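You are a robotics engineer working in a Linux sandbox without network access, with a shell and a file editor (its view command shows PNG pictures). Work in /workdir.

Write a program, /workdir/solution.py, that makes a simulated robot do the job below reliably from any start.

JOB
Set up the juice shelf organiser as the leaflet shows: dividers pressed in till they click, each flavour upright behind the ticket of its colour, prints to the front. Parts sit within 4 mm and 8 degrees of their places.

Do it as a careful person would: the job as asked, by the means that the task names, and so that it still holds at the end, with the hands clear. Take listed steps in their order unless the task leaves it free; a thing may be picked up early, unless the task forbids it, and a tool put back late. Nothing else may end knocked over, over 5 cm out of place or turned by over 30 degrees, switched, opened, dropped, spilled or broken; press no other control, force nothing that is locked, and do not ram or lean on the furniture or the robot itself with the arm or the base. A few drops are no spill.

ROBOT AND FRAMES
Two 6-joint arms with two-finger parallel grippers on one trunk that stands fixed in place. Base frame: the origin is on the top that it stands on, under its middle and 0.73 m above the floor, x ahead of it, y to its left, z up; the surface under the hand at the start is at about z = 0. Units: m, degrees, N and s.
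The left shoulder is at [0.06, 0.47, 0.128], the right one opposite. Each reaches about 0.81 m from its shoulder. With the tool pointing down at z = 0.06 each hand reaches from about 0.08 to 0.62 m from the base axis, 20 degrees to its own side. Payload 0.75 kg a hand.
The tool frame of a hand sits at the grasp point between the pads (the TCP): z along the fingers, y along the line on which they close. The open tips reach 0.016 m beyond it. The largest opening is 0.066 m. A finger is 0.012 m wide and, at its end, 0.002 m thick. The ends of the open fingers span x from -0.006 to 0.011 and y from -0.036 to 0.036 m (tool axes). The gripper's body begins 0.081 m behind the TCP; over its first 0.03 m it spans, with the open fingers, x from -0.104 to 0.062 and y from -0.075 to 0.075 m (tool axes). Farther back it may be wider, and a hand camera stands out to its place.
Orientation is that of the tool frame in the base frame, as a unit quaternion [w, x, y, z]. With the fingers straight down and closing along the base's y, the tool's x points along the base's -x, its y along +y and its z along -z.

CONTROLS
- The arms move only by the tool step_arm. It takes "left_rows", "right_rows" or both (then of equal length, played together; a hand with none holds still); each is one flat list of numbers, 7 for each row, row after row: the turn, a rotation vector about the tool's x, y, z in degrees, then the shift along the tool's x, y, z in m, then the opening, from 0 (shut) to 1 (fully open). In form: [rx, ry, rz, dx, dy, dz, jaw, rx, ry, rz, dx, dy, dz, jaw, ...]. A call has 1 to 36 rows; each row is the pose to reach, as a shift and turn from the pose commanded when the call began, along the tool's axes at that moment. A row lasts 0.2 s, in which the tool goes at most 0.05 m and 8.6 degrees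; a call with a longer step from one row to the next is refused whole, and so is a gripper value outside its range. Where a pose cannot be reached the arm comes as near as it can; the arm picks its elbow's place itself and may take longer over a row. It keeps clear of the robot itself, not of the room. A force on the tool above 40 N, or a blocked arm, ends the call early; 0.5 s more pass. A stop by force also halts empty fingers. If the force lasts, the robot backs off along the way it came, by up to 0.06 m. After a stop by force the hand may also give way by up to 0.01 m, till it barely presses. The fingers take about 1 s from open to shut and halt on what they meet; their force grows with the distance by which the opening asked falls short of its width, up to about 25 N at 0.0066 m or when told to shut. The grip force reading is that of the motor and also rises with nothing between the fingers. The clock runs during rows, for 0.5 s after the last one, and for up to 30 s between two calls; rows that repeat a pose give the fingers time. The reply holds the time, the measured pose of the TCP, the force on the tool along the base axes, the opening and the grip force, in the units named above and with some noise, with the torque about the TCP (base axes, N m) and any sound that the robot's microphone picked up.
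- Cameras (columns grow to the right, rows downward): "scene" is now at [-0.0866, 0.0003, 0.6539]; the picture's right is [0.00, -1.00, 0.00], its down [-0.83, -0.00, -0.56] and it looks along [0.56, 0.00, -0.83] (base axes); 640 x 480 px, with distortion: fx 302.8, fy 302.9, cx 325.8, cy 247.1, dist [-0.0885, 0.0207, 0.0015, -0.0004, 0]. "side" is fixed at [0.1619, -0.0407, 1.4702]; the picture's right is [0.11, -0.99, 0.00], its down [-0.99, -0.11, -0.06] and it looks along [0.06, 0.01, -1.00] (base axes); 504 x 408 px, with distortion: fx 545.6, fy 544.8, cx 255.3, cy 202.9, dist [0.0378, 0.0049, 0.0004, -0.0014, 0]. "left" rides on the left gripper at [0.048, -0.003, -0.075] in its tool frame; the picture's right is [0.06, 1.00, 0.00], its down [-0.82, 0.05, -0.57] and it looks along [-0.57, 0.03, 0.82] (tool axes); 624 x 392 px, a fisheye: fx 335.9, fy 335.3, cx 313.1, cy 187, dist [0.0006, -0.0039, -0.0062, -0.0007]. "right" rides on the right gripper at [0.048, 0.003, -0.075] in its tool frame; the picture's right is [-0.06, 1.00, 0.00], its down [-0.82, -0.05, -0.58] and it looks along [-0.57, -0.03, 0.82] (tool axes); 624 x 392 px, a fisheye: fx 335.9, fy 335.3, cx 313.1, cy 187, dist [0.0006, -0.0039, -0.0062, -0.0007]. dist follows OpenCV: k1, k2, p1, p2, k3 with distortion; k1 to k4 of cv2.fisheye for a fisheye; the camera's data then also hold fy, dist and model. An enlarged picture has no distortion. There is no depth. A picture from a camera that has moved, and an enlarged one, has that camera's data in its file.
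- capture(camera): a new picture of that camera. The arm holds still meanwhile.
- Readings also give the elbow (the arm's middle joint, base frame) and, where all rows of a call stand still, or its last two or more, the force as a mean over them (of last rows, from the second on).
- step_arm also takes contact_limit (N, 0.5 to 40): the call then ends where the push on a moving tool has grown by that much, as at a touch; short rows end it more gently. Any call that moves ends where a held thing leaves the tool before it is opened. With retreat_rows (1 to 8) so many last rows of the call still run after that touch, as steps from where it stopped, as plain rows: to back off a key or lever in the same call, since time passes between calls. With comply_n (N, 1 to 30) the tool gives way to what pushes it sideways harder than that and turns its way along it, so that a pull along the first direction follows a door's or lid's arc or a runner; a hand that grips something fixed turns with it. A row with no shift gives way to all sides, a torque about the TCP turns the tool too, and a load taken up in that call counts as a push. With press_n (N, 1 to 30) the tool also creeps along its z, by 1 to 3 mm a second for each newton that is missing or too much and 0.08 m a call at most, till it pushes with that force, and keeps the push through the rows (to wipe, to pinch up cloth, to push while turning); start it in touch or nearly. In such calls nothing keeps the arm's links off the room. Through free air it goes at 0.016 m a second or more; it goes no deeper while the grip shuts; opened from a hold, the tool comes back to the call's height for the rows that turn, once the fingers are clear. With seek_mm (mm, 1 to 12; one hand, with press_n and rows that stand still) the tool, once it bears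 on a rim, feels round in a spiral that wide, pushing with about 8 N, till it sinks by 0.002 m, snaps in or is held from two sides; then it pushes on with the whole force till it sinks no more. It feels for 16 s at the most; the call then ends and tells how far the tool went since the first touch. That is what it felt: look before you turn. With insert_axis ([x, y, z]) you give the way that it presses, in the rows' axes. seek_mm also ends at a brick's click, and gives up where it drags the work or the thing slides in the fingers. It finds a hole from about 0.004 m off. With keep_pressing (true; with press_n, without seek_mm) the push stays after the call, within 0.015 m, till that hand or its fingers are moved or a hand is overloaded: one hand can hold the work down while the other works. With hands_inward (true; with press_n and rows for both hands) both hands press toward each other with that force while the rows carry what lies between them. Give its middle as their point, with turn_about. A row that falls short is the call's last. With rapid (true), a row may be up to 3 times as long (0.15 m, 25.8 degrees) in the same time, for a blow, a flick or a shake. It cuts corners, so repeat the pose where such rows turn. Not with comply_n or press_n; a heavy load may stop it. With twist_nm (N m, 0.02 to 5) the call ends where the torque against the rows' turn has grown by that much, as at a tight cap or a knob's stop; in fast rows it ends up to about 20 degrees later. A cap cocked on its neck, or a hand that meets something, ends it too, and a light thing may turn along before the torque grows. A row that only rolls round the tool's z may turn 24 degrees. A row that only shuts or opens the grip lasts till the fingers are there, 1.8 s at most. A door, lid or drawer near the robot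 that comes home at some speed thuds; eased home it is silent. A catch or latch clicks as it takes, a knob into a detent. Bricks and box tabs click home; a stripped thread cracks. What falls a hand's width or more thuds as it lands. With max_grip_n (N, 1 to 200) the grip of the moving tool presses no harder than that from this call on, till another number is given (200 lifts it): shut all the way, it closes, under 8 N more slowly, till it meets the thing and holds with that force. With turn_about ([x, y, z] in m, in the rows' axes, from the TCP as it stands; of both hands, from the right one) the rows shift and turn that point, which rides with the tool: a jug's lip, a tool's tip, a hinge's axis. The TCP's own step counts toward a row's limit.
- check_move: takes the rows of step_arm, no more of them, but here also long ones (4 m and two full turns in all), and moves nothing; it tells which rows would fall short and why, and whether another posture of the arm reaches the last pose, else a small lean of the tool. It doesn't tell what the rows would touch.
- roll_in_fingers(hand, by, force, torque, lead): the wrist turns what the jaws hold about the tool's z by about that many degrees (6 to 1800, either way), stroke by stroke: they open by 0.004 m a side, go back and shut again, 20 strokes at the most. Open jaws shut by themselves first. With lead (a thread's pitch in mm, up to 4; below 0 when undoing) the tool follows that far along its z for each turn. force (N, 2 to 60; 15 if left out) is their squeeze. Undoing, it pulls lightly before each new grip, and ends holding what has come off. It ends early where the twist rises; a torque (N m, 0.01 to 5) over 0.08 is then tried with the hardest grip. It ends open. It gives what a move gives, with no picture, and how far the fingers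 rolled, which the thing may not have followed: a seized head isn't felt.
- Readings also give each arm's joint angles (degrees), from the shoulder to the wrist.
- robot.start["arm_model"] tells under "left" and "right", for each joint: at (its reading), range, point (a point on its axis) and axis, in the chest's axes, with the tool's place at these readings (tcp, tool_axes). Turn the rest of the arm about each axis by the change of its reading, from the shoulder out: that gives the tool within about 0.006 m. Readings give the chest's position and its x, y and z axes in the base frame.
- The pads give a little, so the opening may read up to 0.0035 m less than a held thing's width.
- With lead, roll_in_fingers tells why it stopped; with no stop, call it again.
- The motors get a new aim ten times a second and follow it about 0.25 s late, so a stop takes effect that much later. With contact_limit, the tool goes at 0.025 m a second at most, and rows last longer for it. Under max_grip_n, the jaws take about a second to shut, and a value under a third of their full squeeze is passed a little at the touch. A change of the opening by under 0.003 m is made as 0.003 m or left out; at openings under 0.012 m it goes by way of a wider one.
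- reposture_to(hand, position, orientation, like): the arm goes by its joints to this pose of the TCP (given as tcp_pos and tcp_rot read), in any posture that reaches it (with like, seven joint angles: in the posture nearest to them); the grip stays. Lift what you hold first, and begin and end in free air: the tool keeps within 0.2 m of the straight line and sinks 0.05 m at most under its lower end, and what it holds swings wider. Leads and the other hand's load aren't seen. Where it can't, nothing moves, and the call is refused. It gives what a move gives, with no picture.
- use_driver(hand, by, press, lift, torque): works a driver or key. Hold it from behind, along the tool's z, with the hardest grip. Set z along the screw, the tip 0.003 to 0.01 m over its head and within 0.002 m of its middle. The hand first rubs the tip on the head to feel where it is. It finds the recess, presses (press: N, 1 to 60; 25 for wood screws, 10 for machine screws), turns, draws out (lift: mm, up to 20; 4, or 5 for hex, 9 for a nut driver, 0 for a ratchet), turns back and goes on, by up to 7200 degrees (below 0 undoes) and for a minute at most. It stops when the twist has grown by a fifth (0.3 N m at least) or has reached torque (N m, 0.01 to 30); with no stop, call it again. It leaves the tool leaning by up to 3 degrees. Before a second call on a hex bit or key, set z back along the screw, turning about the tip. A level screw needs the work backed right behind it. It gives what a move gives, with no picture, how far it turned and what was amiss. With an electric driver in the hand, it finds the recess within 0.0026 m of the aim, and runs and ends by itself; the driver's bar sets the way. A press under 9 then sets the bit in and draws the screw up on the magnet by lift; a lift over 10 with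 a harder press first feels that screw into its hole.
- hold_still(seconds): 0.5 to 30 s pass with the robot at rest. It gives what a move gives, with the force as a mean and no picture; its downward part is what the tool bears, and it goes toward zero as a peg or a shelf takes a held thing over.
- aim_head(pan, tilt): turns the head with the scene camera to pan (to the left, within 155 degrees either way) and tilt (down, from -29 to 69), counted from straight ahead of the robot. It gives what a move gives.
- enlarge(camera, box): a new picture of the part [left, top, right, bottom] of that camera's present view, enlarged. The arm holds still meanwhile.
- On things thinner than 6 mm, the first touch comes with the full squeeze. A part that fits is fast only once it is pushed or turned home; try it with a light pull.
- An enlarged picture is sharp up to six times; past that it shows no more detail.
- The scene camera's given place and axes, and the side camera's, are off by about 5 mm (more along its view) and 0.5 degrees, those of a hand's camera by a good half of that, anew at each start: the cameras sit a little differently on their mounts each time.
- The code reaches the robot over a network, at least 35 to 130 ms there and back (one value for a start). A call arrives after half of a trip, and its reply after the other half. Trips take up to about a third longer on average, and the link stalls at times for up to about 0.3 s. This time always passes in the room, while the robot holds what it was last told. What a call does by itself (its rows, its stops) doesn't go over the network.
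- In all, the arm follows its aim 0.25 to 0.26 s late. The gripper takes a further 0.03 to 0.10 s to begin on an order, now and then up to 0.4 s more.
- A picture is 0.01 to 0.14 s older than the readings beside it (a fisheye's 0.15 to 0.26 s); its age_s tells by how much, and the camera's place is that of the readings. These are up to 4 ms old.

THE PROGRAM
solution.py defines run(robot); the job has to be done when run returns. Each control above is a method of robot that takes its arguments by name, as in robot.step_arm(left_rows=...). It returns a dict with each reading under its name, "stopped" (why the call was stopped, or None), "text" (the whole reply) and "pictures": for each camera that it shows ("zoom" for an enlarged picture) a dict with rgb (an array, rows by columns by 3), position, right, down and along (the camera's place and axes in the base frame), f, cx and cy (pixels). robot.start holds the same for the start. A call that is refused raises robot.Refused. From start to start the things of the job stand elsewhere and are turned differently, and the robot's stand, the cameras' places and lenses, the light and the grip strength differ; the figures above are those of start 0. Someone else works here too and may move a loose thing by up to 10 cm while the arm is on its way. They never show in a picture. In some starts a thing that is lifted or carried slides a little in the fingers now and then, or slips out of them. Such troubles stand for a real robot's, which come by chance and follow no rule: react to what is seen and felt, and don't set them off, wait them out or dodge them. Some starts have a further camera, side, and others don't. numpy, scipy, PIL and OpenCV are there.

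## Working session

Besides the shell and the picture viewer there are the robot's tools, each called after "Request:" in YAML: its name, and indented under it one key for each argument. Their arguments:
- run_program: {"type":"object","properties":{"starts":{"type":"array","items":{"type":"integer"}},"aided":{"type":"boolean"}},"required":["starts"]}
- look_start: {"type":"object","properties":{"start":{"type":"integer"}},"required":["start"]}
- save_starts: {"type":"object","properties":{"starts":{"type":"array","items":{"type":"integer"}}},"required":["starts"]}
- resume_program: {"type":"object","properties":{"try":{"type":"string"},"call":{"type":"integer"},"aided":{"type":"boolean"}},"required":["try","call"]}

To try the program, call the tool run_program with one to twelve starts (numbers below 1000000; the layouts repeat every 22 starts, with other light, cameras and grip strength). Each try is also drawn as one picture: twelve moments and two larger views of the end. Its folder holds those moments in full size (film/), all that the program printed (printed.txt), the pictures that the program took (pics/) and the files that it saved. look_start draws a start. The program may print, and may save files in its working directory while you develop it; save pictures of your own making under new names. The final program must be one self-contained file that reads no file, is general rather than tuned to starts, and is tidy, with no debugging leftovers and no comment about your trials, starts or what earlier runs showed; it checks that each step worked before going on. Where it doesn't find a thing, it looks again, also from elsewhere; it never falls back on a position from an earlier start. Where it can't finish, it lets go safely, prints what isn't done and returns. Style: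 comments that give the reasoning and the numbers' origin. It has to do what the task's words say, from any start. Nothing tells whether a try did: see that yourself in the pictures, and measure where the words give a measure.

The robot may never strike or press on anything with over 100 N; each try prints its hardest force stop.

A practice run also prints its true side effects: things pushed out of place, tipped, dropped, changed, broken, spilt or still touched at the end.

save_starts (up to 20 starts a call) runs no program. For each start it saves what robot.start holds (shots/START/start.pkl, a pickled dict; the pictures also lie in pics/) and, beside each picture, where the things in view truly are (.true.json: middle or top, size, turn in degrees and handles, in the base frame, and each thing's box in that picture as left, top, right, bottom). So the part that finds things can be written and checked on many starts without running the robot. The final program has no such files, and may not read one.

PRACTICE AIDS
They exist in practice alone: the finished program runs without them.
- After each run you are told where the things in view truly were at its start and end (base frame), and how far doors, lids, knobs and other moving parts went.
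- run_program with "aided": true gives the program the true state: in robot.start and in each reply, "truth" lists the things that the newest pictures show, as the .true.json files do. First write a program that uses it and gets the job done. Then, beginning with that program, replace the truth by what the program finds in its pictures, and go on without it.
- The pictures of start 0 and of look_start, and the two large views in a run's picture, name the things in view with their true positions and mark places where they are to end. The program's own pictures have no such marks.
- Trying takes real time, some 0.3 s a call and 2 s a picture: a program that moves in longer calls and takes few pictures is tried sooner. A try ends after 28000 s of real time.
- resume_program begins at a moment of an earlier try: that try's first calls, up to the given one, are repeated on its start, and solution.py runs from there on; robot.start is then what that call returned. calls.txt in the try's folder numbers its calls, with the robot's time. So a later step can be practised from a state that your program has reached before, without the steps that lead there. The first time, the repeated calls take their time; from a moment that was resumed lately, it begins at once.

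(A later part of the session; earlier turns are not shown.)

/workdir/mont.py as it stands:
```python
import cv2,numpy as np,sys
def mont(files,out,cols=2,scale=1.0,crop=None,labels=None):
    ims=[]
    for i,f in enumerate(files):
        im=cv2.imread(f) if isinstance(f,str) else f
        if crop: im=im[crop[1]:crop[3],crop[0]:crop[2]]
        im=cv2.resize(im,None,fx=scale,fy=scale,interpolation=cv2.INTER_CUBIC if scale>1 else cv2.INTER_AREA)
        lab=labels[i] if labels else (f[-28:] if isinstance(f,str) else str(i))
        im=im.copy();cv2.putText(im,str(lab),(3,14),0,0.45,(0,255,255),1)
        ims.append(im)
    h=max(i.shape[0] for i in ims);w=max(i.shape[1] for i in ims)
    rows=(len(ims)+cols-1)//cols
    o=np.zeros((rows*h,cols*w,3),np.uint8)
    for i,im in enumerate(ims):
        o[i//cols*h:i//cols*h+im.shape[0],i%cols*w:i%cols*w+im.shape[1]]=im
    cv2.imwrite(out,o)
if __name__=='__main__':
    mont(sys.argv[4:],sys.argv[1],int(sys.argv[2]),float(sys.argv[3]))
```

```bash
cd /workdir && cat src/h_world.py | head -260
```

```text
# ------------------------------------------------------------------ what is known of the table


def pointing_down(x, y, z, yaw=0.0):
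    return flat_pose(x, y, z, yaw) @ turn(EY, math.pi)


class Head:
    """The scene camera.  It is aimed once, so that its pose can be learned."""

    def __init__(self, robot, pan, tilt):
        self.robot = robot
        robot.aim_head(pan=pan, tilt=tilt)
        self.wide = robot.capture(camera="scene")["pictures"]["scene"]
        self.nominal = camera_pose(self.wide)
        self.rig = Rig(self.nominal)

    def enlarged(self, box):
        zoom = self.robot.enlarge(camera="scene", box=box)["pictures"]["zoom"]
        return View(zoom["rgb"], zoom["f"], (zoom["cx"], zoom["cy"]), self.rig, inv(self.nominal) @ camera_pose(zoom))

    def picture(self, point, radius):
        c = apply(inv(self.rig.T), point)
        xy, (k1, k2) = c[:2] / c[2], self.wide["dist"][:2]
        uv = xy * (1 + k1 * (xy @ xy) + k2 * (xy @ xy) ** 2) * self.wide["f"] + [self.wide["cx"], self.wide["cy"]]
        half = min(200, max(40, radius / c[2] * self.wide["f"]))
        return self.enlarged(box_around(uv, 4 * half / 3, half, *self.wide["rgb"].shape[1::-1]))

    def whole_table(self):
        """Twelve enlarged pictures as one; those in the middle come first and set the brightness."""
        cells = sorted(itertools.product(range(4), range(3)), key=lambda c: abs(c[0] - 1.5) + 0.6 * abs(c[1] - 1))
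        tiles = [self.enlarged([34 + 144 * i, 70 + 108 * j, 184 + 144 * i, 182 + 108 * j]) for i, j in cells]
        return reproject(tiles, self.rig, np.eye(4), 1100, (1100, 660), (2200, 1210))


class World:
    """The robot, and where the things are believed to be."""

    def __init__(self, robot, pan, tilt):
        self.arms = [Arm(robot, "left"), Arm(robot, "right")]
        for arm in self.arms:
            arm.reposture(arm.joints(self.parking(arm)))
        self.head = Head(robot, pan, tilt)
        # The head's post leans back from its foot by 12 degrees or more.
        self.fixed = [Body(POST_FOOT, np.eye(4), margin=5 * MM),
                      Body(POST, shift(x=6 * MM) @ turn(EY, -12 * DEG), margin=8 * MM)]
        self.deck = self.tray = self.board = self.leaflet = None
        self.table = self.before = None  # the head's last view of it all, and its last picture with no plate astray
        self.things, self.lanes, self.cloth = [], FLAVOURS, None
        self.ghosts = []  # where lost things were; the arms keep clear of that till the head has looked
        self.mirages = []  # shadows and dark corners that the head has taken for things
        self.missing = [Body(CARTON, None, name + " carton", name) for name in FLAVOURS * 2]
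        self.missing += [Body(STOP, None, "back stop", "stop") for _ in LANES]

    @property
    def flats(self):
        return [body for body in (self.deck, self.tray, self.board) if body]

    def bodies(self, *without):
        return [b for b in self.flats + [self.leaflet] + self.things if b and b not in without]

    def robot_bodies(self):
        return [body for arm in self.arms for body in arm.bodies()] + self.fixed[:1]

    def other(self, arm):
        return self.arms[arm is self.arms[0]]

    def space(self, arm):
        doubt = 0 if arm.sightings else 0.02  # an arm that hasn't been measured yet is some degrees off
        return Space(arm, [Body(b.shape, b.T, margin=b.margin + doubt)
                           for b in self.bodies() + self.ghosts + self.fixed + self.other(arm).bodies()])

    def own_space(self, arm, *without):
        """The space that an arm will have when the other is parked."""
        return Space(arm, self.bodies(*without) + self.fixed + self.other(arm).bodies()[:1])

    def depth_in_cloth(self, bodies):
        points = np.vstack([apply(body.T, body.shape.rim) for body in bodies])
        return max(0, (lookup(self.cloth, cells_at(points)) - points[:, 2]).max())

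    def move_flat(self, flat, T):
        for body in self.things:
            if body.on is flat:
                body.T = T @ inv(flat.T) @ body.T
        flat.T = T

    def add(self, body):
        body.on = next((flat for flat in self.flats if level_at(body.middle, [flat]) > 0), None)
        self.things.append(body)
        body.placed = False

    def lose(self, body, mirage=False):
        self.things = [b for b in self.things if b is not body]
        self.mirages += [body.at(body.T)] if mirage and body.shape is not CARTON else []
        self.missing.append(body)
        self.ghosts.append(body.at(body.T))

    def vacant_slots(self, shape, flat, others):
        """The poses in which a plate can stand in the tray or the deck."""
        if flat is self.tray:
            slots = [b.T for b in stock_on(flat.T) if b.shape is shape]
        else:
            xs, y = (LANES, -66) if shape is TICKET else (SLOTS, 0)
            slots = [flat.T @ shift(x * MM, y * MM, 4 * MM) for x in xs]
        return [T @ turn(EZ, a) for T in slots for a in (0, math.pi)
                if all(math.dist(apply(T, shape.middle), other.middle) > 0.015 for other in others if other.shape is shape)]

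    def tray_slots(self, shape):
        return self.vacant_slots(shape, self.tray, self.things)

    # -- moving about

    def travel(self, arm, T):
        goal, opening = arm.joints(T), max(arm.opening, arm.jaw * FULL_OPENING)
        legs = goal is not None and self.space(arm).route(arm.q, goal, opening, arm.load)
        if not legs:
            raise Trouble(f"no clear way for the {arm.hand} hand")
        arm.local = np.eye(4) if apart(arm.T, T)[0] > 0.05 else arm.local
        arm.follow(*legs)

    @staticmethod
    def parking(arm):
        """Out to the side, where the arm hides nothing of the table from the head."""
        return pointing_down(0.27, 0.48 * arm.side, 0.28)

    def park(self, arm):
        if apart(arm.T, self.parking(arm))[0] > 0.03:
            self.travel(arm, self.parking(arm))
        if not arm.in_step:
            arm.reposture(arm.q)

    # -- looking with the head

    def picture_table(self):
        for arm in self.arms:
            self.park(arm)
        self.table, self.ghosts = None, []
        self.table = self.head.whole_table()
        self.table.blockers, self.cloth = self.robot_bodies(), cloth_heights(self.table)
        return self.table

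    def first_survey(self):
        view = self.picture_table()
        deck = find_deck(view)
        tray, board = find_tray_and_board(view, [deck[1]])
        if min(deck[0], tray[0]) < 0.45:
            raise Trouble("can't make out the deck and the tray")
        level_camera(view, [fit for fit in (deck, tray, board) if fit and fit[0] > 0.55])
        self.deck, self.tray, self.board = deck[1], Body(TRAY, tray[1].T, "tray"), board and board[1]
        self.leaflet = find_leaflet(view, self.flats)[1]
        self.leaflet.margin = 3 * MM
        self.fixed.append(Body(WALL, level_part(self.leaflet.T), margin=0.01))
        for body in stock_on(self.tray.T):
            self.add(body)
            body.placed = True
        self.search(view)
        # A ticket's colour is in the band along its top; the leaflet's view from above shows each lane's.
        tickets = [body for body in self.things if body.shape is TICKET]
        bands = [patch_on(ticket.T, (-22, 22), -2.4, (33, 42)) for ticket in tickets]
        for ticket, name in zip(tickets, flavours_at(view, bands, self.things)):
            ticket.name, ticket.tint = name + " ticket", name
        panels = [patch_on(self.leaflet.T, (x - 7, x + 7), -0.5, (42, 68)) for x in (125, 151.5, 178)]
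        self.lanes, self.before = flavours_at(view, panels, self.things), (view.rgb, small_things(view, self.things))
        view.made.clear()

    def search(self, view, mirages=()):
        """Looks for the things that are missing."""
        for body in [b for b in self.missing if b.shape in PLATES]:
            self.search_plate(view, body, self.bodies() + list(mirages))
        for shape in (CARTON, STOP):
            wanted = [body.tint for body in self.missing if body.shape is shape]
            supports = self.bodies() if shape is STOP else self.flats
            for found in find_loose(view, shape, wanted, self.bodies() + list(mirages), supports):
                body = next(b for b in self.missing if b.shape is shape and b.tint == found.tint)
                self.missing.remove(body)
                body.T, body.doubtful = found.T, found.doubtful
                self.add(body)
                if shape is CARTON:
                    turn_dot_back(view, body, self.bodies())

    def search_plate(self, view, body, others):
        """Looks for a divider or ticket near where it was last: in the slots, or else lying or standing about."""
        trials = [Body(body.shape, T) for flat in (self.tray, self.deck) for T in self.vacant_slots(body.shape, flat, others)
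                  if math.dist(T[:2, 3], body.T[:2, 3]) < 0.05 and apart(T, body.T)[1] < 90 * DEG]
        share, T = max([(fit_in_hole([view], trial, trial.T, others, 1.5 * MM), trial.T) for trial in trials] + [(0, None)],
                       key=lambda fit: fit[0])
        fallen = find_fallen(view, self.before, body, others) if share < 0.55 and view is self.table else None
        if fallen is not None or share > 0.35:
            body.fallen = body.doubtful = fallen is not None
            body.T = fallen if body.fallen else T
            self.missing.remove(body)
            self.add(body)
            if body.shape is TICKET and body.fallen:
                body.unread = True
                read_ticket(view, body, others)

    def survey(self):
        """Checks that each thing is where it is believed to be, and looks for those that aren't."""
        view = self.picture_table()
        for flat in self.flats:
            others = self.bodies(flat)
            share, found, loose = best_fit(view, flat.shape, [flat.T], others, flat.name, (6, 4, 3, 3))
            if share < 0.6:
                others = [b for b in others if b.on is not flat]
                share, found, loose = max((share, found, loose), find_again(view, flat, others), key=lambda f: f[0])
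            if share > 0.4:
                self.move_flat(flat, moved_for(view, found, loose.T))
        for body in sorted(self.things, key=lambda b: b.shape is not CARTON):
            trial, others = body.at(body.T), self.bodies(body)
            # In the deck, the head sees a ticket only edge on, and a stray carton may hide the other parts there.
            stray = any(b.shape is CARTON and (b in self.missing or b.on is self.deck and not b.placed)
                        for b in self.things + self.missing)
            unseen = body.on is self.deck and (body.shape is TICKET or stray and body.placed and body.shape is not CARTON)
            if not unseen and seen_share(view, body, others) > 0.35:
                align([view], [trial], others, [trial], [near_to(trial, body.T, 2 * MM, 1.5 * DEG)], (6, 4, 3, 3), 250)
                if evidence([view], trial, others)[1] < 0.15:
                    self.lose(body)
        self.ghosts = []
        self.search(view, self.mirages)
        if not any(body.shape in PLATES and (body.fallen or body in self.missing) for body in self.things + self.missing):
            self.before = view.rgb, small_things(view, self.things)
        view.made.clear()
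        self.hunt()

    def confirm(self):
        """Takes a closer look at the doubtful things, and gives up those that it doesn't bear out."""
        for body in [body for body in self.things if body.doubtful]:
            arm, body.doubtful = self.stand_off_from(body), False
            if not (arm and self.look_at(arm, body)):
                self.lose(body, mirage=True)

    def hunt(self):
        """Looks with the hands' cameras for what the head hasn't found, first where things hide the top from it."""
        spots = np.array([(x, y, 0.02) for x in np.arange(0.05, 0.66, 0.02) for y in np.arange(-0.6, 0.61, 0.02)])
        worth = 0.1 + hidden(spots, self.head.rig.T[:3, 3], self.bodies())
        worth *= ~hidden(spots, 5 * EZ, [b for b in self.bodies() + self.robot_bodies() if b.shape is not TRAY])
        worth *= apply(inv(self.leaflet.T), spots)[:, 1] < 0
        for body in (b for b in self.missing if b.T is not None):
            worth += 1.0 * (np.linalg.norm(spots[:, :2] - body.middle[:2], axis=1) < 0.1)
        near = np.array([np.linalg.norm(spots - spot, axis=1) < 0.09 for spot in spots])
        for _ in range(14):
            self.confirm()
            if not self.missing:
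                return
            k = (near @ worth).argmax()
            worth[near[k]] *= 0.3
            arm = self.stand_off(spots[near[k]], EZ)
            if arm:
                view = self.look(arm)
                self.search(view)
                worth[view.shows(view.project(spots), 30) & ~hidden(spots, view.T[:3, 3], self.bodies() + view.blockers)] *= 0.1
        self.mirages = []

    # -- looking with a hand

    def stand_off(self, points, normals, arms=None):
        """Takes a free hand to where its camera sees most of some points on faces, and returns that arm, or None."""
        options = []
        for arm in arms or [arm for arm in self.arms if not arm.held]:
            for q in self.viewpoints(arm, points.mean(0), 8, -0.2):
```

```bash
cd /workdir && cat src/h_world.py | tail -n +261; cat src/c_parts.py
```

```text
                eye = (arm.tool_at(q) @ arm.fisheye_mount)[:3, 3]
                facing = np.maximum(0, (normals * unit(eye - points)).sum(1)) * ~hidden(points, eye, self.bodies())
                options.append((facing.sum() / math.dist(eye, points.mean(0)), arm, q))
        if not options:
            return None
        _, arm, q = max(options, key=lambda option: option[0])
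        self.park(self.other(arm))
        self.travel(arm, arm.tool_at(q))
        return arm

    def stand_off_from(self, body, arms=None):
        return self.stand_off(apply(body.T, body.shape.skin[:, :3]), body.shape.skin[:, 3:] @ body.T[:3, :3].T, arms)

    def fix_rig(self, view, flat, spread):
        """Fits the camera's pose to a flat thing and what is placed on it.  Returns whether it could."""
        others, guess = self.bodies(), view.rig.T
        seen = [flat] + [b for b in self.things if b.on is flat and b.placed]

        def tried(T):
            view.rig.T = T
            align([view], seen, others, [view.rig], [near_to(view.rig, guess, *spread)], (8, 5, 3, 3), 400)
            shares, counts = np.transpose([support([view], body, others, 2.0) for body in seen])
            # Many edges run alike, so that a far match has to be a much better one.
            moved = math.dist(*(apply(inv(P), flat.middle) for P in (guess, view.rig.T)))
            return shares @ counts / (counts.sum() + 10) - min(0.2, moved / 0.1), view.rig.T

        found = [tried(guess)]
        if found[0][0] < 0.75:
            view.rig.T = guess
            cameras = slide(view, seen, others, 70, np.radians([-2, 0, 2]), (0.98, 1, 1.02), 4)
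            found += [tried(camera @ inv(view.mount)) for camera in cameras]
        share, T = max(found, key=lambda f: f[0])
        view.rig.T = T if share > 0.55 else guess
        return share > 0.55

    def look(self, arm, flat=None, point=None):
        """A picture from the hand.  A flat thing in it tells the tool's height and lean, and where that thing lies.
        If too little of that shows, it will do that the head sees it in its place."""
        view = arm.picture(point, 1.0)
        modelled, arm.local = view.rig.T, np.eye(4)
        view.blockers = hand_bodies(modelled, arm.opening)[:2] + arm.bodies()[7:]
        # The arm's model is good to about 2 mm.
        if flat and self.fix_rig(view, flat, (2 * MM, (0.3 * DEG, 0.3 * DEG, 0.7 * DEG))):
            T = level_part(modelled @ inv(view.rig.T) @ flat.T)
            view.rig.T = T @ inv(flat.T) @ view.rig.T
            self.move_flat(flat, T)
            arm.local = view.rig.T @ inv(modelled)
        elif flat and not self.lies_still(flat):
            raise Trouble(f"the {flat.name} isn't where it was")
        view.blockers = hand_bodies(arm.T, arm.opening)[:2]
        return view

    def lies_still(self, flat):
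        return any(math.dist(apply(inv(view.rig.T), flat.middle), apply(inv(self.head.rig.T), flat.middle)) < 6 * MM
                   for view in self.head_view(flat.middle, flat))

    def head_view(self, point, flat):
        """The head's close view of a place by a flat thing, as a list that is empty if it can't be matched to that."""
        view = self.head.picture(point, 0.1).on(Rig(self.head.rig.T))
        view.blockers = self.robot_bodies()
        matched = self.fix_rig(view, flat, (3 * MM, (0.1 * DEG, 0.1 * DEG, 0.5 * DEG)))
        view.blockers = [body for arm in self.arms for body in arm.bodies()[:7]]
        return [view] if matched else []

    def look_at(self, arm, body):
        """Finds a thing's pose from close by, before the hand goes for it.  Returns whether it was there."""
        slotted = body.on and in_slot(body)
        view = self.look(arm, body.on if slotted or body.on is self.deck else None, body.middle)
        was, others = body.T, self.bodies(body)
        if body.fallen:
            found = find_fallen(self.table, self.before, body, others, view)
            self.table.made.clear()
            body.T, share = (was, 0) if found is None else (found, 1)
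        else:
            share = fit_in_hole([view], body, was, others) if slotted else self.refit(view, body)
        if body.shape is STOP and (share < 0.55 or tilt_of(body.T) > 5 * DEG):
            # From the head, a black thing's attitudes are easily taken for each other.
            unseen = covered(view, view.blockers + [b for b in others if b.tint])
            fits = fit_near(view, STOP, "stop", view.project(apply(was, STOP.middle)), others, others, unseen)
            _, share, trial = max(fits + [(*settle_fit([view], body, others, others, (3,)), body)], key=lambda f: f[0])
            # Some cameras show black as grey, and then only the edges speak for it.
            share, body.T = max(share, evidence([view], Body(STOP, trial.T), others)[1]), trial.T
        if share < 0.3:
            body.T = was
        elif body.shape is CARTON:
            turn_dot_back(view, body, others)
        elif body.unread:
            read_ticket(view, body, others)
        return share >= 0.3

    def refit(self, view, body):
        """Fits a loose thing that is within 2 cm or so of its believed pose."""
        was, others = body.T, self.bodies(body)

        def fit(starts, tilt):
            return best_of([view], body, starts, others, lambda b: [
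                near_to(b, b.T, 10 * MM, (tilt * DEG, tilt * DEG, 6 * DEG)), rests(b, others, 1.5 * MM)])

        reach = min(150, 0.025 * view.f / np.linalg.norm(body.middle - view.T[:3, 3]))
        cameras = slide(view, [body], others, reach, np.radians([-6, -3, 0, 3, 6]), (0.94, 0.97, 1, 1.03, 1.06), 4)
        starts = [was] + [view.T @ inv(camera) @ was for camera in cameras]
        top = body.shape.corners.max(0) * EZ
        if body.shape is CARTON and tilt_of(was) < 6 * DEG:  # from above, little shows of whether it stands straight
            share = fit([flat_pose(*apply(T, top) - top, yaw_of(T)) for T in starts], 0.5)
            if share > 0.55:
                return share
        share = fit(starts, 6)
        tipped = [nudge(body.T, np.r_[0, 0, 0, s * axis * 4 * DEG]) for axis in body.T[:3, :2].T for s in (-1, 1)]
        return fit([body.T] + [shift(*apply(body.T, top) - apply(T, top)) @ T for T in tipped], 6) if share < 0.6 else share

    def look_in_hand(self, arm, views):
        """Finds how the held thing sits in the fingers.  It may have swung about the pads or slid down."""
        T, body, soft = arm.T, arm.held, arm.held.shape is CARTON
        pads, was = T @ shift(*PADS), T @ inv(arm.grip.tool)
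        squeeze = 1 - np.abs(arm.grip.tool[:3, 1]) * (1 - arm.opening / (arm.grip.width + 0.5 * MM))
        seen = Body(carton_shape(squeeze) if soft else body.shape, was)

        def beliefs(slack):
            # The pads hold a plate square to them; a carton gives, and a back stop may be caught by its rib.
            cocked = 1.0 if soft else 0.3 if body.shape in PLATES else min(2, 0.4 * slack)
            spread = np.array([slack * MM, 0.5 * MM, slack * MM, cocked * DEG, slack * DEG, max(0.5, cocked) * DEG])
            return lambda trial: [([trial], lambda P: between(np.eye(4), inv(pads) @ P @ inv(was) @ pads) / spread)]

        def slid(angles, drops):
            return [shift(z=-drop * MM) @ pads @ turn(EY, a * DEG) @ inv(pads) @ was for a in angles for drop in drops]

        share = best_of(views, seen, [was], self.bodies(), beliefs(1.0))
        for slack, enough, starts in ((5, 0.55, slid((0, -3, 3), (-2, 1, 5))),
                                      (5, 0.3, slid((0, -6, 6, -11, 11, -17, 17, -24, 24), (0, 5, 10, 16))),
                                      (20, 0, slid(range(-70, 71, 7), (0, 6)))):
            trial = seen.at(was)
            better = best_of(views, trial, starts, self.bodies(), beliefs(slack))
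            if better > (share + 0.05 if slack < 20 else 0.4):
                share, seen = better, trial
            if share > enough:
                break
        if share > 0.2:
            arm.grip = arm.grip._replace(tool=inv(seen.T) @ T)
        return share

    # -- learning the arms

    def viewpoints(self, arm, target, count, slope=-0.42):
        """Postures, as unlike as can be, from which the hand's camera sees a point from above the cartons.
        A line of sight with a slope of -0.42 to the tool's axis passes between the open fingertips."""
        space, found, sight = self.own_space(arm), [], unit([slope, 0, 1])
        outward = unit((target - arm.shoulder[:3, 3]) * [1, 1, 0])
        for distance in (0.29, 0.34, 0.4):
            for yaw, lean, aside in itertools.product(range(0, 360, 30), (-20, 0, 20, 35), (-20, 0, 20)):
                R = rot(np.cross(outward, EZ) * lean * DEG + outward * aside * DEG) @ pointing_down(0, 0, 0, yaw * DEG)[:3, :3]
                T = pose(R, target - R @ (distance * sight + arm.fisheye_mount[:3, 3]))
                q = arm.joints(T)
                if q is not None and T[2, 3] > TALLEST + 0.06 and (R @ sight)[2] < -0.7 and space.gap(q, FULL_OPENING) > 0.029:
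                    found.append(q)
            if len(found) > 8 * count:
                break
        found = np.reshape(found, (-1, 6))
        chosen = [found[np.abs(found[:, 3:] - [0, 1.5, 0]).sum(1).argmin()]] if len(found) else []
        while len(chosen) < min(count, len(found)):
            gaps = np.linalg.norm((found[:, None] - chosen) * [1, 1, 1, 1, 1, 0.3], axis=2).min(1)
            chosen.append(found[gaps.argmax()])
        return sorted(chosen, key=lambda q: q[5] * np.sign(np.mean(chosen, axis=0)[5] - arm.q[5] + 1e-6))

    def sight_camera(self, arm, view, anchor):
        """Finds the tool's pose from one of its pictures of a flat thing, for the arm's model."""
        guess, known = view.rig.T, len(arm.sightings)
        seen = [b for b in self.bodies(self.leaflet) if b is anchor or known == 0]
        reach, rolls = (170, np.arange(-8, 9, 2)) if known == 0 else (60, np.arange(-4, 5, 2))
        best = (0.0, None, None)
        for camera in slide(view, seen, self.bodies(), reach, np.radians(rolls), (0.92, 0.96, 1, 1.04, 1.08), 3):
            view.rig.T = camera @ inv(view.mount)
            beliefs = [near_to(view.rig, guess, 0.02, 4 * DEG)]
            align([view], seen, self.bodies(), [view.rig], beliefs, (16, 10, 6), most=300)
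            covariance = align([view], [anchor], self.bodies(), [view.rig], beliefs, (4, 3, 3))
            share, count = support([view], anchor, self.bodies())
            best = max(best, (share * (count > 100), view.rig.T, covariance), key=lambda b: b[0])
        share, T, covariance = best
        if share > 0.6:
            if anchor is not self.deck:
                # Only the height and the tilt count in full: the head can't place it exactly beside the deck.
                lever = np.cross(EZ, T[:3, 3] - anchor.T[:3, 3])
                loose = np.array([np.r_[4 * MM * EX, 0, 0, 0], np.r_[4 * MM * EY, 0, 0, 0], np.r_[lever, EZ] * 0.5 * DEG])
                covariance = covariance + loose.T @ loose
            return T, covariance
        return None

    def seat_camera(self, arm, views):
        """Finds how the camera sits on the hand, from the open fingers.  They alone stay sharp in the mean picture."""
        here = shift(z=1)  # any place off the top will do
        mean = np.mean([view.rgb for view in views], axis=0).astype(np.uint8)
        view = View(mean, views[0].f, views[0].centre, Rig(here), inv(arm.camera_error) @ views[0].mount)
        fingers = hand_bodies(here, arm.opening)[:2]
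        found = []
        for camera in slide(view, fingers, fingers, 60, (-0.01, 0, 0.01), np.arange(0.88, 1.16, 0.02), 3):
            view.rig.T = camera @ inv(view.mount)
            align([view], fingers, fingers, [view.rig], [near_to(view.rig, here, 6 * MM, 0.4 * DEG)], (12, 6, 3, 3, 3))
            found.append((sum(support([view], finger, fingers)[0] for finger in fingers), view.rig.T))
        arm.camera_error = inv(here) @ max(found, key=lambda f: f[0])[1]

    def calibrate(self, arm):
        """The readings are some degrees off.  Pictures of the deck and of the nearer plate tell by how much."""
        arm.fingers(FULL_OPENING)
        plate = min(self.flats[1:], key=lambda body: np.linalg.norm(body.middle - arm.shoulder[:3, 3]))
        shots = []
        for anchor, count in ((self.deck, 4), (plate, 2)):
            for q in self.viewpoints(arm, anchor.middle, count):
                self.travel(arm, arm.tool_at(q))
                shots.append((arm.picture(), arm.q, anchor))
        self.seat_camera(arm, [view for view, _, _ in shots])
        for view, q, anchor in shots:
            view.rig.T, view.mount = arm.modelled(q), arm.camera_error @ view.mount
            view.blockers = hand_bodies(view.rig.T, arm.opening)[:2]
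            sighting = self.sight_camera(arm, view, anchor)
            if sighting:
                arm.learn(q, *sighting)
        if len(arm.sightings) < 3:
            raise Trouble(f"the {arm.hand} hand's camera doesn't make out the deck")

    def get_ready(self):
        self.first_survey()
        for arm in self.arms:
            self.calibrate(arm)
            self.park(arm)
        # The arms were measured against the deck, so it must not have been moved meanwhile.
        if not self.lies_still(self.deck):
            raise Trouble("the deck isn't where it was")
        self.hunt()
# ------------------------------------------------------------------ the things of the job
# Sizes are in millimetres and were measured in enlarged pictures of the parts.  Every part has its origin in the
# middle of its underside, z up and its front towards -y, as it will stand in the deck.

LANES = (-66, 0, 66)
SLOTS = (-99, -33, 33, 99)
FLAVOURS = ("guava", "litchi", "orange")
HOLDER_SOCKETS = [(85, y, 9.5) for y in (-25, 45, 115)]
RACK_SLOTS = (3, -33, -69, -105)
BAR_SLOTS = (75, 0, -75)


def ring_lines(middle, u, v, sides):
    """A light disc, drawn on the face that looks along u x v."""
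    m, u, v = (np.array(a, float) * MM for a in (middle, u, v))
    rim = [math.cos(a) * u + math.sin(a) * v for a in np.linspace(0, 2 * math.pi, sides + 1)]
    return [(m + a, m + b, unit(np.cross(u, v)), unit(a + b), 1) for a, b in zip(rim, rim[1:])]


def deck_shape():
    lines = []
    for x in LANES:
        for side in (-14, 14):
            lines += frame_lines((x + side, 6, 16.2), (2, 0, 0), (0, 66, 0), 1)
        # The holes' dark walls begin under a chamfer of 1.6 mm.
        lines += frame_lines((x, -66, 14.4), (25.3, 0, 0), (0, 2.3, 0), -1)
        lines += frame_lines((x, 36, 14.4), (8.3, 0, 0), (0, 11.3, 0), -1)
    for x in SLOTS:
        lines += frame_lines((x, 0, 14.4), (2.3, 0, 0), (0, 70.3, 0), -1)
    return Shape([block(-112, 112, -80, 80, 0, 16)], lines, sockets=[(x, 36, 5.5) for x in LANES])


def tray_shape(stock=()):
    lines = [line for x, y, _ in HOLDER_SOCKETS for line in frame_lines((x, y, 20.1), (9.9, 0, 0), (0, 12.9, 0), -1)]
    return Shape([block(-130, 130, -150, 150, 0, 8), block(-109, 109, -116, -94, 8, 22),
                  block(-113.3, 11.3, -12.4, 142.6, 8, 22), block(68, 102, -45, 135, 8, 20), *stock],
                 lines, crisp=True, sockets=HOLDER_SOCKETS)


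def carton_shape(squeeze=(1, 1, 1)):
    """The body of a carton with its prints, scaled as a grip squeezes it."""
    lines, (w, d, _) = [], np.multiply(squeeze, (23, 18.5, 0))
    for s in (-1, 1):
        lines += ring_lines((0, d * s, 65), (-19 * squeeze[0] * s, 0, 0), (0, 0, 19), 16)
        lines += frame_lines((w * s, 0, 66), (0, 15 * squeeze[1] * s, 0), (0, 0, 19), 1)
        for a, b, n in (((2 - w, d, 25.5), (w - 2, d, 25.5), EY), ((w, 2 - d, 25.5), (w, d - 2, 25.5), EX)):
            lines.append((np.array(a) * [s, s, 1] * MM, np.array(b) * [s, s, 1] * MM, s * n, EZ, 1))
    return Shape([block(-w, w, -d, d, 0, 120, 1.8)], lines)


def carton_marks():
    """Points on a carton with their normals, and whether each has the flavour's colour (1) or is pale (0)."""
    rows = [(x, y, 120, 0, 0, 1, 1) for x, y in ((0, 0), (-13, 11), (13, -11), (0, 10), (0, -10))]
    for s in (-1, 1):
        wide = [(x, z, 1) for x in (-17, 0, 17) for z in (33, 92, 114)] + [(-19, 14, 0), (19, 14, 0), (0, 4, 0)]
        wide += [(16 * math.cos(a), 65 + 16 * math.sin(a), 0) for a in np.radians([0, 135, 180, 225, 270, 315])]
        rows += [(-s * x, 18.5 * s, z, 0, s, 0, own) for x, z, own in wide]
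        narrow = [(y, z, own) for y in (-10, 0, 10) for z, own in ((12, 0), (36, 1), (55, 0), (76, 0), (98, 1))]
        rows += [(23 * s, y, z, s, 0, 0, own) for y, z, own in narrow]
    return np.array(rows, float) * [MM, MM, MM, 1, 1, 1, 1]


def finger_shape(side):
    """One finger of a shut hand, in the tool's frame: the wedge of the last 50 mm, the loop and the carriage."""
    def piece(*levels):
        return Solid(np.array([(x, side * y, z) for z, xs, ys in levels for x in xs for y in ys]) * MM)

    wedge = ((16, (-1.4, 8.5), (-0.1, 1.4)), (-34, (-20.6, 18.5), (5.1, 23.8)))
    shape = Shape([piece(*wedge), piece(wedge[1], (-50, (-27, 28), (6.5, 27.5)), (-62, (-26, 28), (7, 27.5))),
                   piece((-62, (-20, 20), (7, 27)), (-82, (-20, 20), (7, 27)))])
    # Only the wedge's straight edges are exact enough to measure by.
    shape.samples = shape.samples[(shape.samples[:, 16] == 0) & (shape.samples[:, 2] > -33 * MM)]
    return shape


def plate_across_y(half_thickness, outline):
    return Solid(np.array([(x, y, z) for x, z in outline for y in (-half_thickness, half_thickness)]) * MM)


DECK, TRAY, CARTON, CARTON_MARKS = deck_shape(), tray_shape(), carton_shape(), carton_marks()
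BOARD = Shape([block(-130, 130, -150, 150, 0, 8)], crisp=True)
WOOD_PATCH = Shape(BOARD.solids, shade=1)
DIVIDER = Shape([prism(2, [(-69.5, 0.5), (69.5, 0.5), (69.5, 35.8), (53.8, 51.5), (-53.8, 51.5), (-69.5, 35.8)], 0.5)],
                fewest=12)
TICKET = Shape([block(-25, 25, -2, 2, 0, 46, 0.5)], fewest=12)
# Points on a ticket's front, and how much of its colour each has: none in the price's panel, half among the name's letters.
TICKET_PRINT = np.array([(x * MM, -2 * MM, z * MM, rich) for x in range(-18, 19, 3)
                         for z, rich in ((4, 1), (7, 1), (10, 1), (16, 0), (21, 0), (26, 0), (30.5, 1), (36, 0.5), (39, 0.5))])
PLATES = (DIVIDER, TICKET)
STOCKED = tray_shape([Solid(part.solids[0].core + np.array([x, y, 8]) * MM, 0.5 * MM)
                      for part, xs, y in ((DIVIDER, RACK_SLOTS, 65), (TICKET, BAR_SLOTS, -105)) for x in xs])
STOP = Shape([block(-18, 18, -14, -10, 10.5, 72.5, 1), block(-18, 18, -14, 14, 10.5, 15.5, 1),
              block(-8, 8, -11, 11, 0, 12, 1), prism(3, [(-11, 14), (12.3, 14), (12.3, 15.5), (-11, 55)], 0.7)],
             shade=-1)
# An A3 sheet; its dark rectangle is the view from above, with the lanes' colours in it.
LEAFLET = Shape([block(-210, 210, 0, 3, 0, 297)], frame_lines((150.5, 0, 65), (45.5, 0, 0), (0, 0, 32.5), -1) +
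                [line for x in (-150, 50) for line in frame_lines((x, 0, 74), (50.3, 0, 0), (0, 0, 65.5))] +
                frame_lines((150, 0, 74), (50.3, 0, 0), (0, 0, 65.5))[::2])
LEAFLET_LEAN = 30 * DEG
FINGERS = {side: finger_shape(side) for side in (-1, 1)}
# The rail, the body, the hand camera on its stalk, and the housing opposite on its bracket.
PALM = Shape([block(-28, 22, -75, 75, -106, -80), block(-40, 30, -23, 23, -140, -86),
              plate_across_y(9, [(40, -85), (51, -74), (62, -85), (51, -96), (22, -93), (22, -85)]),
              plate_across_y(23, [(-76, -143), (-61, -118), (-101, -95), (-118, -123)]),
              block(-72, -38, -15, 15, -138, -113)])


def column(radius, z0, z1):
    """An upright eight-sided block, in millimetres."""
    angles = np.radians(22.5 + 45 * np.arange(8))
    return Solid(np.array([(1.083 * radius * math.cos(a), 1.083 * radius * math.sin(a), z)
                           for a in angles for z in (z0, z1)]) * MM)


# The rest of the robot, a little larger than it looks in the scene camera.
WRIST = Shape([column(38, -228, -140)])
FOREARM = Shape([block(-32, 32, -36, 36, -28, 275)])
UPPER_ARM = Shape([block(-28, 28, -38, 38, -25, 325), block(-28, 92, -38, 38, 268, 332)])
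PEDESTAL = Shape([column(103, 0, 12), column(72, 0, 84), column(54, 84, 158), block(-200, -60, -58, 58, 0, 76)])
# The robot's controller keeps each hand out of this dome over the arm's base, as check_move tells.
GUARD = Shape([column(110, 0, 90), Solid(np.vstack([column(110, 0, 90).core[1::2], 0.23 * EZ]))])
POST_FOOT, POST = Shape([column(53, 0, 45)]), Shape([column(22, 0, 600)])
WALL = Shape([block(-1000, 1000, 185, 300, 0, 900)])  # from the leaflet's foot
```

```bash
cd /workdir && cat dev.py | head -80; cat mk; cat py; ls exp | tr '\n' ' '; cat exp/force.py; ls runs/041_start72/snap | tr '\n' ' '; nproc
```

```text
import json,glob,pickle,sys,os
exec(open('/workdir/src/a_math.py').read())
from mont import mont
np.set_printoptions(precision=2,suppress=True,linewidth=170)
def load(f):
    p=json.load(open(f.replace('.png','.json')))
    for k in ('position','right','down','along'): p[k]=np.array(p[k])
    p['rgb']=cv2.imread(f)[:,:,::-1].copy()
    return p
def gam(im,g=0.6): return (255*(im/255.)**g).astype(np.uint8)
def zooms(run): return [load(f) for f in sorted(glob.glob(f'/workdir/runs/{run}/pics/*zoom.png'))]
for _f in [os.path.basename(f)[:-3] for f in sorted(glob.glob('/workdir/src/*.py'))[1:]]: exec(open(f'/workdir/src/{_f}.py').read())
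def mkview(p,rig=None): return View(p['rgb'],p['f'],(p['cx'],p['cy']),rig or Rig(camera_pose(p)))
def draw(view,bodies,others=None,s=1.5,g=0.6,gap=3):
    im=cv2.resize(gam(view.rgb,g)[:,:,::-1].copy(),None,fx=s,fy=s,interpolation=cv2.INTER_CUBIC)
    for b in bodies:
        l=Outline(view,b,bodies if others is None else others,gap=gap,most=3000)
        if not len(l): continue
        m=l.met()
        for uv,k in zip(l.uv,m):
            cv2.circle(im,tuple(int(round(x*16)) for x in ((uv+.5)*s-.5)),12,(0,255,0) if k>.4 else (0,0,255),-1,cv2.LINE_AA,4)
    return im
U=np.array([MM]*3+[DEG]*3)
def rectify(view,O,u,v,ur,vr,s=6,g=.7,grid=10):
    """plane O+u*a+v*b (mm); a to the right, b up"""
    a=np.arange(ur[0],ur[1],1/s); b=np.arange(vr[1],vr[0],-1/s)
    P=np.array(O)+a[None,:,None]*MM*np.array(u)+b[:,None,None]*MM*np.array(v)
    uv=view.project(P).astype(np.float32)
    im=gam(cv2.remap(view.rgb,uv[...,0],uv[...,1],cv2.INTER_CUBIC),g)[:,:,::-1].copy(); o=im.copy()
    for x in range(math.ceil(ur[0]/grid)*grid,int(ur[1]),grid):
        X=int((x-ur[0])*s); cv2.line(o,(X,0),(X,9999),(255,0,0),1); 
        if x%(2*grid)==0: cv2.putText(im,str(x),(X+1,28),0,.4,(255,0,0)); cv2.putText(o,str(x),(X+1,28),0,.4,(255,0,0))
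    for y in range(math.ceil(vr[0]/grid)*grid,int(vr[1]),grid):
        Y=int((vr[1]-y)*s); cv2.line(o,(0,Y),(9999,Y),(255,0,0),1); 
        if y%(2*grid)==0: cv2.putText(im,str(y),(0,Y-2),0,.4,(255,0,0));cv2.putText(o,str(y),(0,Y-2),0,.4,(255,0,0))
    return cv2.addWeighted(im,.7,o,.3,0)
def scene_rig(run='005_start20'):
    log,tr=pickle.load(open(f'/workdir/runs/{run}/log.pkl','rb'))
    Z=zooms(run); d=[t for t in tr if t['name']=='lane deck'][0]
    D=Body(deck_shape(),flat_pose(*d['centre'][:2],0,d['yaw']*DEG))
    rig=Rig(camera_pose(Z[3])); V=[mkview(p,rig) for p in Z[3:8]]; T0=rig.T.copy()
    rig.T=slide(V[0],[D],[],60,[-.02,0,.02])[0]
    align(V[:1],[D],[],[rig],[near_to(rig,T0,.01,2*DEG)]); align(V,[D],[],[rig],[near_to(rig,T0,.01,2*DEG)],(6,3,3))
    return rig
def tune(make,par,cases,steps=(1,.4,.15),verbose=True,sym=None):
    """cases: list of (views, Body, others, free(list), beliefs); coordinate search on support"""
    def score():
        sh=make(**par); tot=0;n=0
        for views,b,others,free,bel in cases:
            b.shape=sh
            if free: align(views,[b],others,free,bel,(3,3))
            for v in views:
                l=Outline(v,b,others,gap=2,most=3000)
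                if len(l): m=l.met(1.0); tot+=m.sum(); n+=len(m)
        return tot/n
    best=score()
    for st in steps:
        for rep in range(2):
            for k in par:
                for sg in (1,-1):
                    moved=False
                    while True:
                        par[k]+=sg*st
                        try: s=score()
                        except Exception: s=0
                        if s>best+1e-4: best=s; moved=True
                        else: par[k]-=sg*st; break
                    if moved: break
        best=score()
    print('%.3f'%best,{k:round(v,2) for k,v in par.items()})
def rundir(s): return f'009_start{s}' if s==8 or s>10 else f'008_start{s}'
def mosaic(pics,f=1100.):
    x0=min(-p['cx']/p['f'] for p in pics); x1=max((639-p['cx'])/p['f'] for p in pics)
    y0=min(-p['cy']/p['f'] for p in pics); y1=max((479-p['cy'])/p['f'] for p in pics)
    W,H=int((x1-x0)*f),int((y1-y0)*f); cx,cy=-x0*f,-y0*f
    out=np.zeros((H,W,3),np.uint8)
    for p in pics:
        k=f/p['f']; A=np.array([[k,0,cx-k*p['cx']],[0,k,cy-k*p['cy']]])
        cv2.warpAffine(p['rgb'],A,(W,H),out,cv2.INTER_LINEAR,cv2.BORDER_TRANSPARENT)
    return dict(pics[0],rgb=out,f=f,cx=cx,cy=cy)
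#!/bin/sh
# ./mk [LIMIT_S] [RESUME_SNAPSHOT] [STOP_AT] : dev build with logging
cd /workdir; cat src/*.py exp/hooks.py > solution.py
echo "LIMIT=${1:-9000}; RESUME='${2:+/workdir/}$2'; STOP_AT='$3'" >> solution.py; cat exp/tail.py >> solution.py
./py -c "compile(open('solution.py').read(),'s','exec')"
#!/bin/bash
export OMP_NUM_THREADS=1 OPENBLAS_NUM_THREADS=1 PYTHONPATH=/workdir:$PYTHONPATH
exec python3 "$@"
acc.py acc2.py arm0.py cart.pkl common.py d_find_sil.py drop_data.py drops.py e1.py e2.py e3.py e30.py e31.py e32.py e33.py e34.py e35.py e36.py e37.py e38.py e39.py e4.py e40.py e41.py e42.py e43.py e44.py e45.py e46.py e47.py e48.py e49.py e5.py e50.py e51.py e52.py e6.py e7.py e8.py e9.py ed.py f1.py f2.py f3.py f5.py f6.py f7.py f8.py fallen16_1.pkl fallen16_3.pkl fallen16_7.pkl fallen16_8.pkl fallen16_9.pkl fallen17_1.pkl fallen17_3.pkl fallen17_7.pkl fallen17_8.pkl fallen17_9.pkl fallen2_1.pkl fallen2_3.pkl fallen2_7.pkl fallen2_8.pkl fallen2_9.pkl flat.pkl force.py frig.pkl hooks.py k1.py k2.py k3.py k4.py k5.py kin1.pkl lay.py loose.pkl m1.py m10.py m11.py m12.py m13.py m14.py m15.py m16.py m17.py m2.py m3.py m4.py m5.py m6.py m7.py m8.py m9.py p1.py p2.py q1.py q2.py q3.py r1.py r2.py s1.py s10.py s11.py s12.py s13.py s14.py s15.py s16.py s17.py s18.py s19.py s2.py s20.py s21.py s22.py s23.py s3.py s4.py s5.py s6.py s7.py s8.py s9.py sc0.pkl sc1.pkl sc10.pkl sc11.pkl sc12.pkl sc13.pkl sc14.pkl sc15.pkl sc16.pkl sc17.pkl sc18.pkl sc19.pkl sc2.pkl sc20.pkl sc21.pkl sc3.pkl sc4.pkl sc5.pkl sc6.pkl sc7.pkl sc8.pkl sc9.pkl snap t1.py t2.py t3.py t4.py t5.py tail.py unused.py v1.py v2.py v3.py v4.py v5.py v6.py x1.py x_ticket.py FORCED=collections.Counter()
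@hook(Job,'set_down')
def _(f,J,arm,goal,flat):
    t=arm.held.tint
    if flat and (inv(flat.T)@goal)[1,3]<-.02 and t in() and not FORCED[t]:
        FORCED[t]=1; L('FORCING',t); hs=Job.has_swung
        if t=='litchi': Job.has_swung=lambda *a:False
        try: return f(J,arm,goal@shift(y=-8*MM),flat)
        finally: Job.has_swung=hs
    return f(J,arm,goal,flat)
@hook(Job,'inspect')
def _(f,J):
    L('INSPECT')
    if not FORCED['i']: FORCED['i']=1; J.seats[-5].T=shift(x=4.5*MM)@J.seats[-5].T
    return f(J)
115.pkl 138.pkl 162.pkl 185.pkl 208.pkl 230.pkl 258.pkl 284.pkl 311.pkl 337.pkl 378.pkl 404.pkl 431.pkl 453.pkl 46.pkl 474.pkl 502.pkl 523.pkl 551.pkl 593.pkl 606.pkl 66.pkl 89.pkl 2
```

```bash
cd /workdir && grep -n "def face_ups" -A22 src/*.py | cut -d- -f3- | head -60; grep -n "def level_at" -A12 src/*.py | cut -d- -f3-; grep -n "def turns_about_z" -A10 src/*.py | cut -d- -f3-; cat runs/048_start119/printed.txt | tail -30
```

```text
src/d_find.py:262:def face_ups(shape):
    """The up directions of a thing that stands, or lies on a broad face of its hull."""
    hull = ConvexHull(np.vstack([solid.core for solid in shape.solids]))
    areas = {}
    for simplex, plane in zip(hull.simplices, hull.equations):
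        a, b, c = hull.points[simplex]
        key = tuple(np.round(-plane[:3], 2) + 0.0)
        areas[key] = areas.get(key, 0) + np.linalg.norm(np.cross(b - a, c - a)) / 2
    return np.array([key for key, area in areas.items() if area > 450 * MM * MM or key[2] == 1])


@functools.lru_cache(maxsize=None)
def attitudes(shape):
    """The orientations to try for a loose thing, and which of them are rests on a flat top.  Leaning on something,
    a thing mostly keeps one of its edges on the top, so it is tipped about one of its own axes."""
    flat = turns_about_z(face_ups(shape), 5)
    angles = np.radians(np.arange(0, 360, 12))
    tipped = [math.cos(a) * u + math.sin(a) * v for a in angles for u, v in ((EZ, EX), (EZ, EY))]
    leaning = turns_about_z(tipped if shape is not STOP else np.vstack([tipped, all_round(60)]), 12)
    return np.vstack([flat, leaning]), np.arange(len(flat) + len(leaning)) < len(flat)


def marks_of(shape):
src/d_find.py:416:def level_at(place, supports):
    """The height of the broad support under a place."""
    return max([0.0] + [body.shape.solids[0].core[:, 2].max() for body in supports if body.shape.size > 0.1 and
                        depth_in(body.shape.solids[0].planes, apply(inv(body.T), [[*place[:2], 4 * MM]]))[0] < 0])


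def rested(view, shape, T, supports):
    """The pose moved along the line of sight till it rests on the top or on a broad support."""
    sight = unit(apply(T, shape.middle) - view.T[:3, 3])
    for _ in range(3):
        gap = gaps_under(apply(T, shape.rim), [body for body in supports if body.shape.size > 0.1]).min()
        T = shift(*sight * gap / max(0.3, -sight[2])) @ T
    return T
src/d_find.py:246:def turns_about_z(ups, step, span=360):
    """Orientations in which each of the given directions of a thing points up."""
    out = []
    for up in unit(ups):
        axis = np.cross(up, EZ)
        R = rot((unit(axis) if np.linalg.norm(axis) > 1e-6 else EX) * math.acos(up[2]))
        out += [rot(EZ * a) @ R for a in np.radians(np.arange(0, span, step))]
    return np.array(out)


def all_round(count):
Looking again: stopped in row 7 (right hand): the held thing left the tool; the commanded pose is now the measured one
Looking again: no way to take the back stop
Looking again: no way to take the back stop
Looking again: no way to take the back stop
Looking again: no way to take the back stop
Looking again: no way to take the back stop
Looking again: no way to take the back stop
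Looking again: no way to take the back stop
Looking again: no way to take the back stop
Not done: back stop, guava ticket, litchi ticket, orange ticket, back guava carton, back litchi carton, back orange carton, front guava carton, front litchi carton, front orange carton
```

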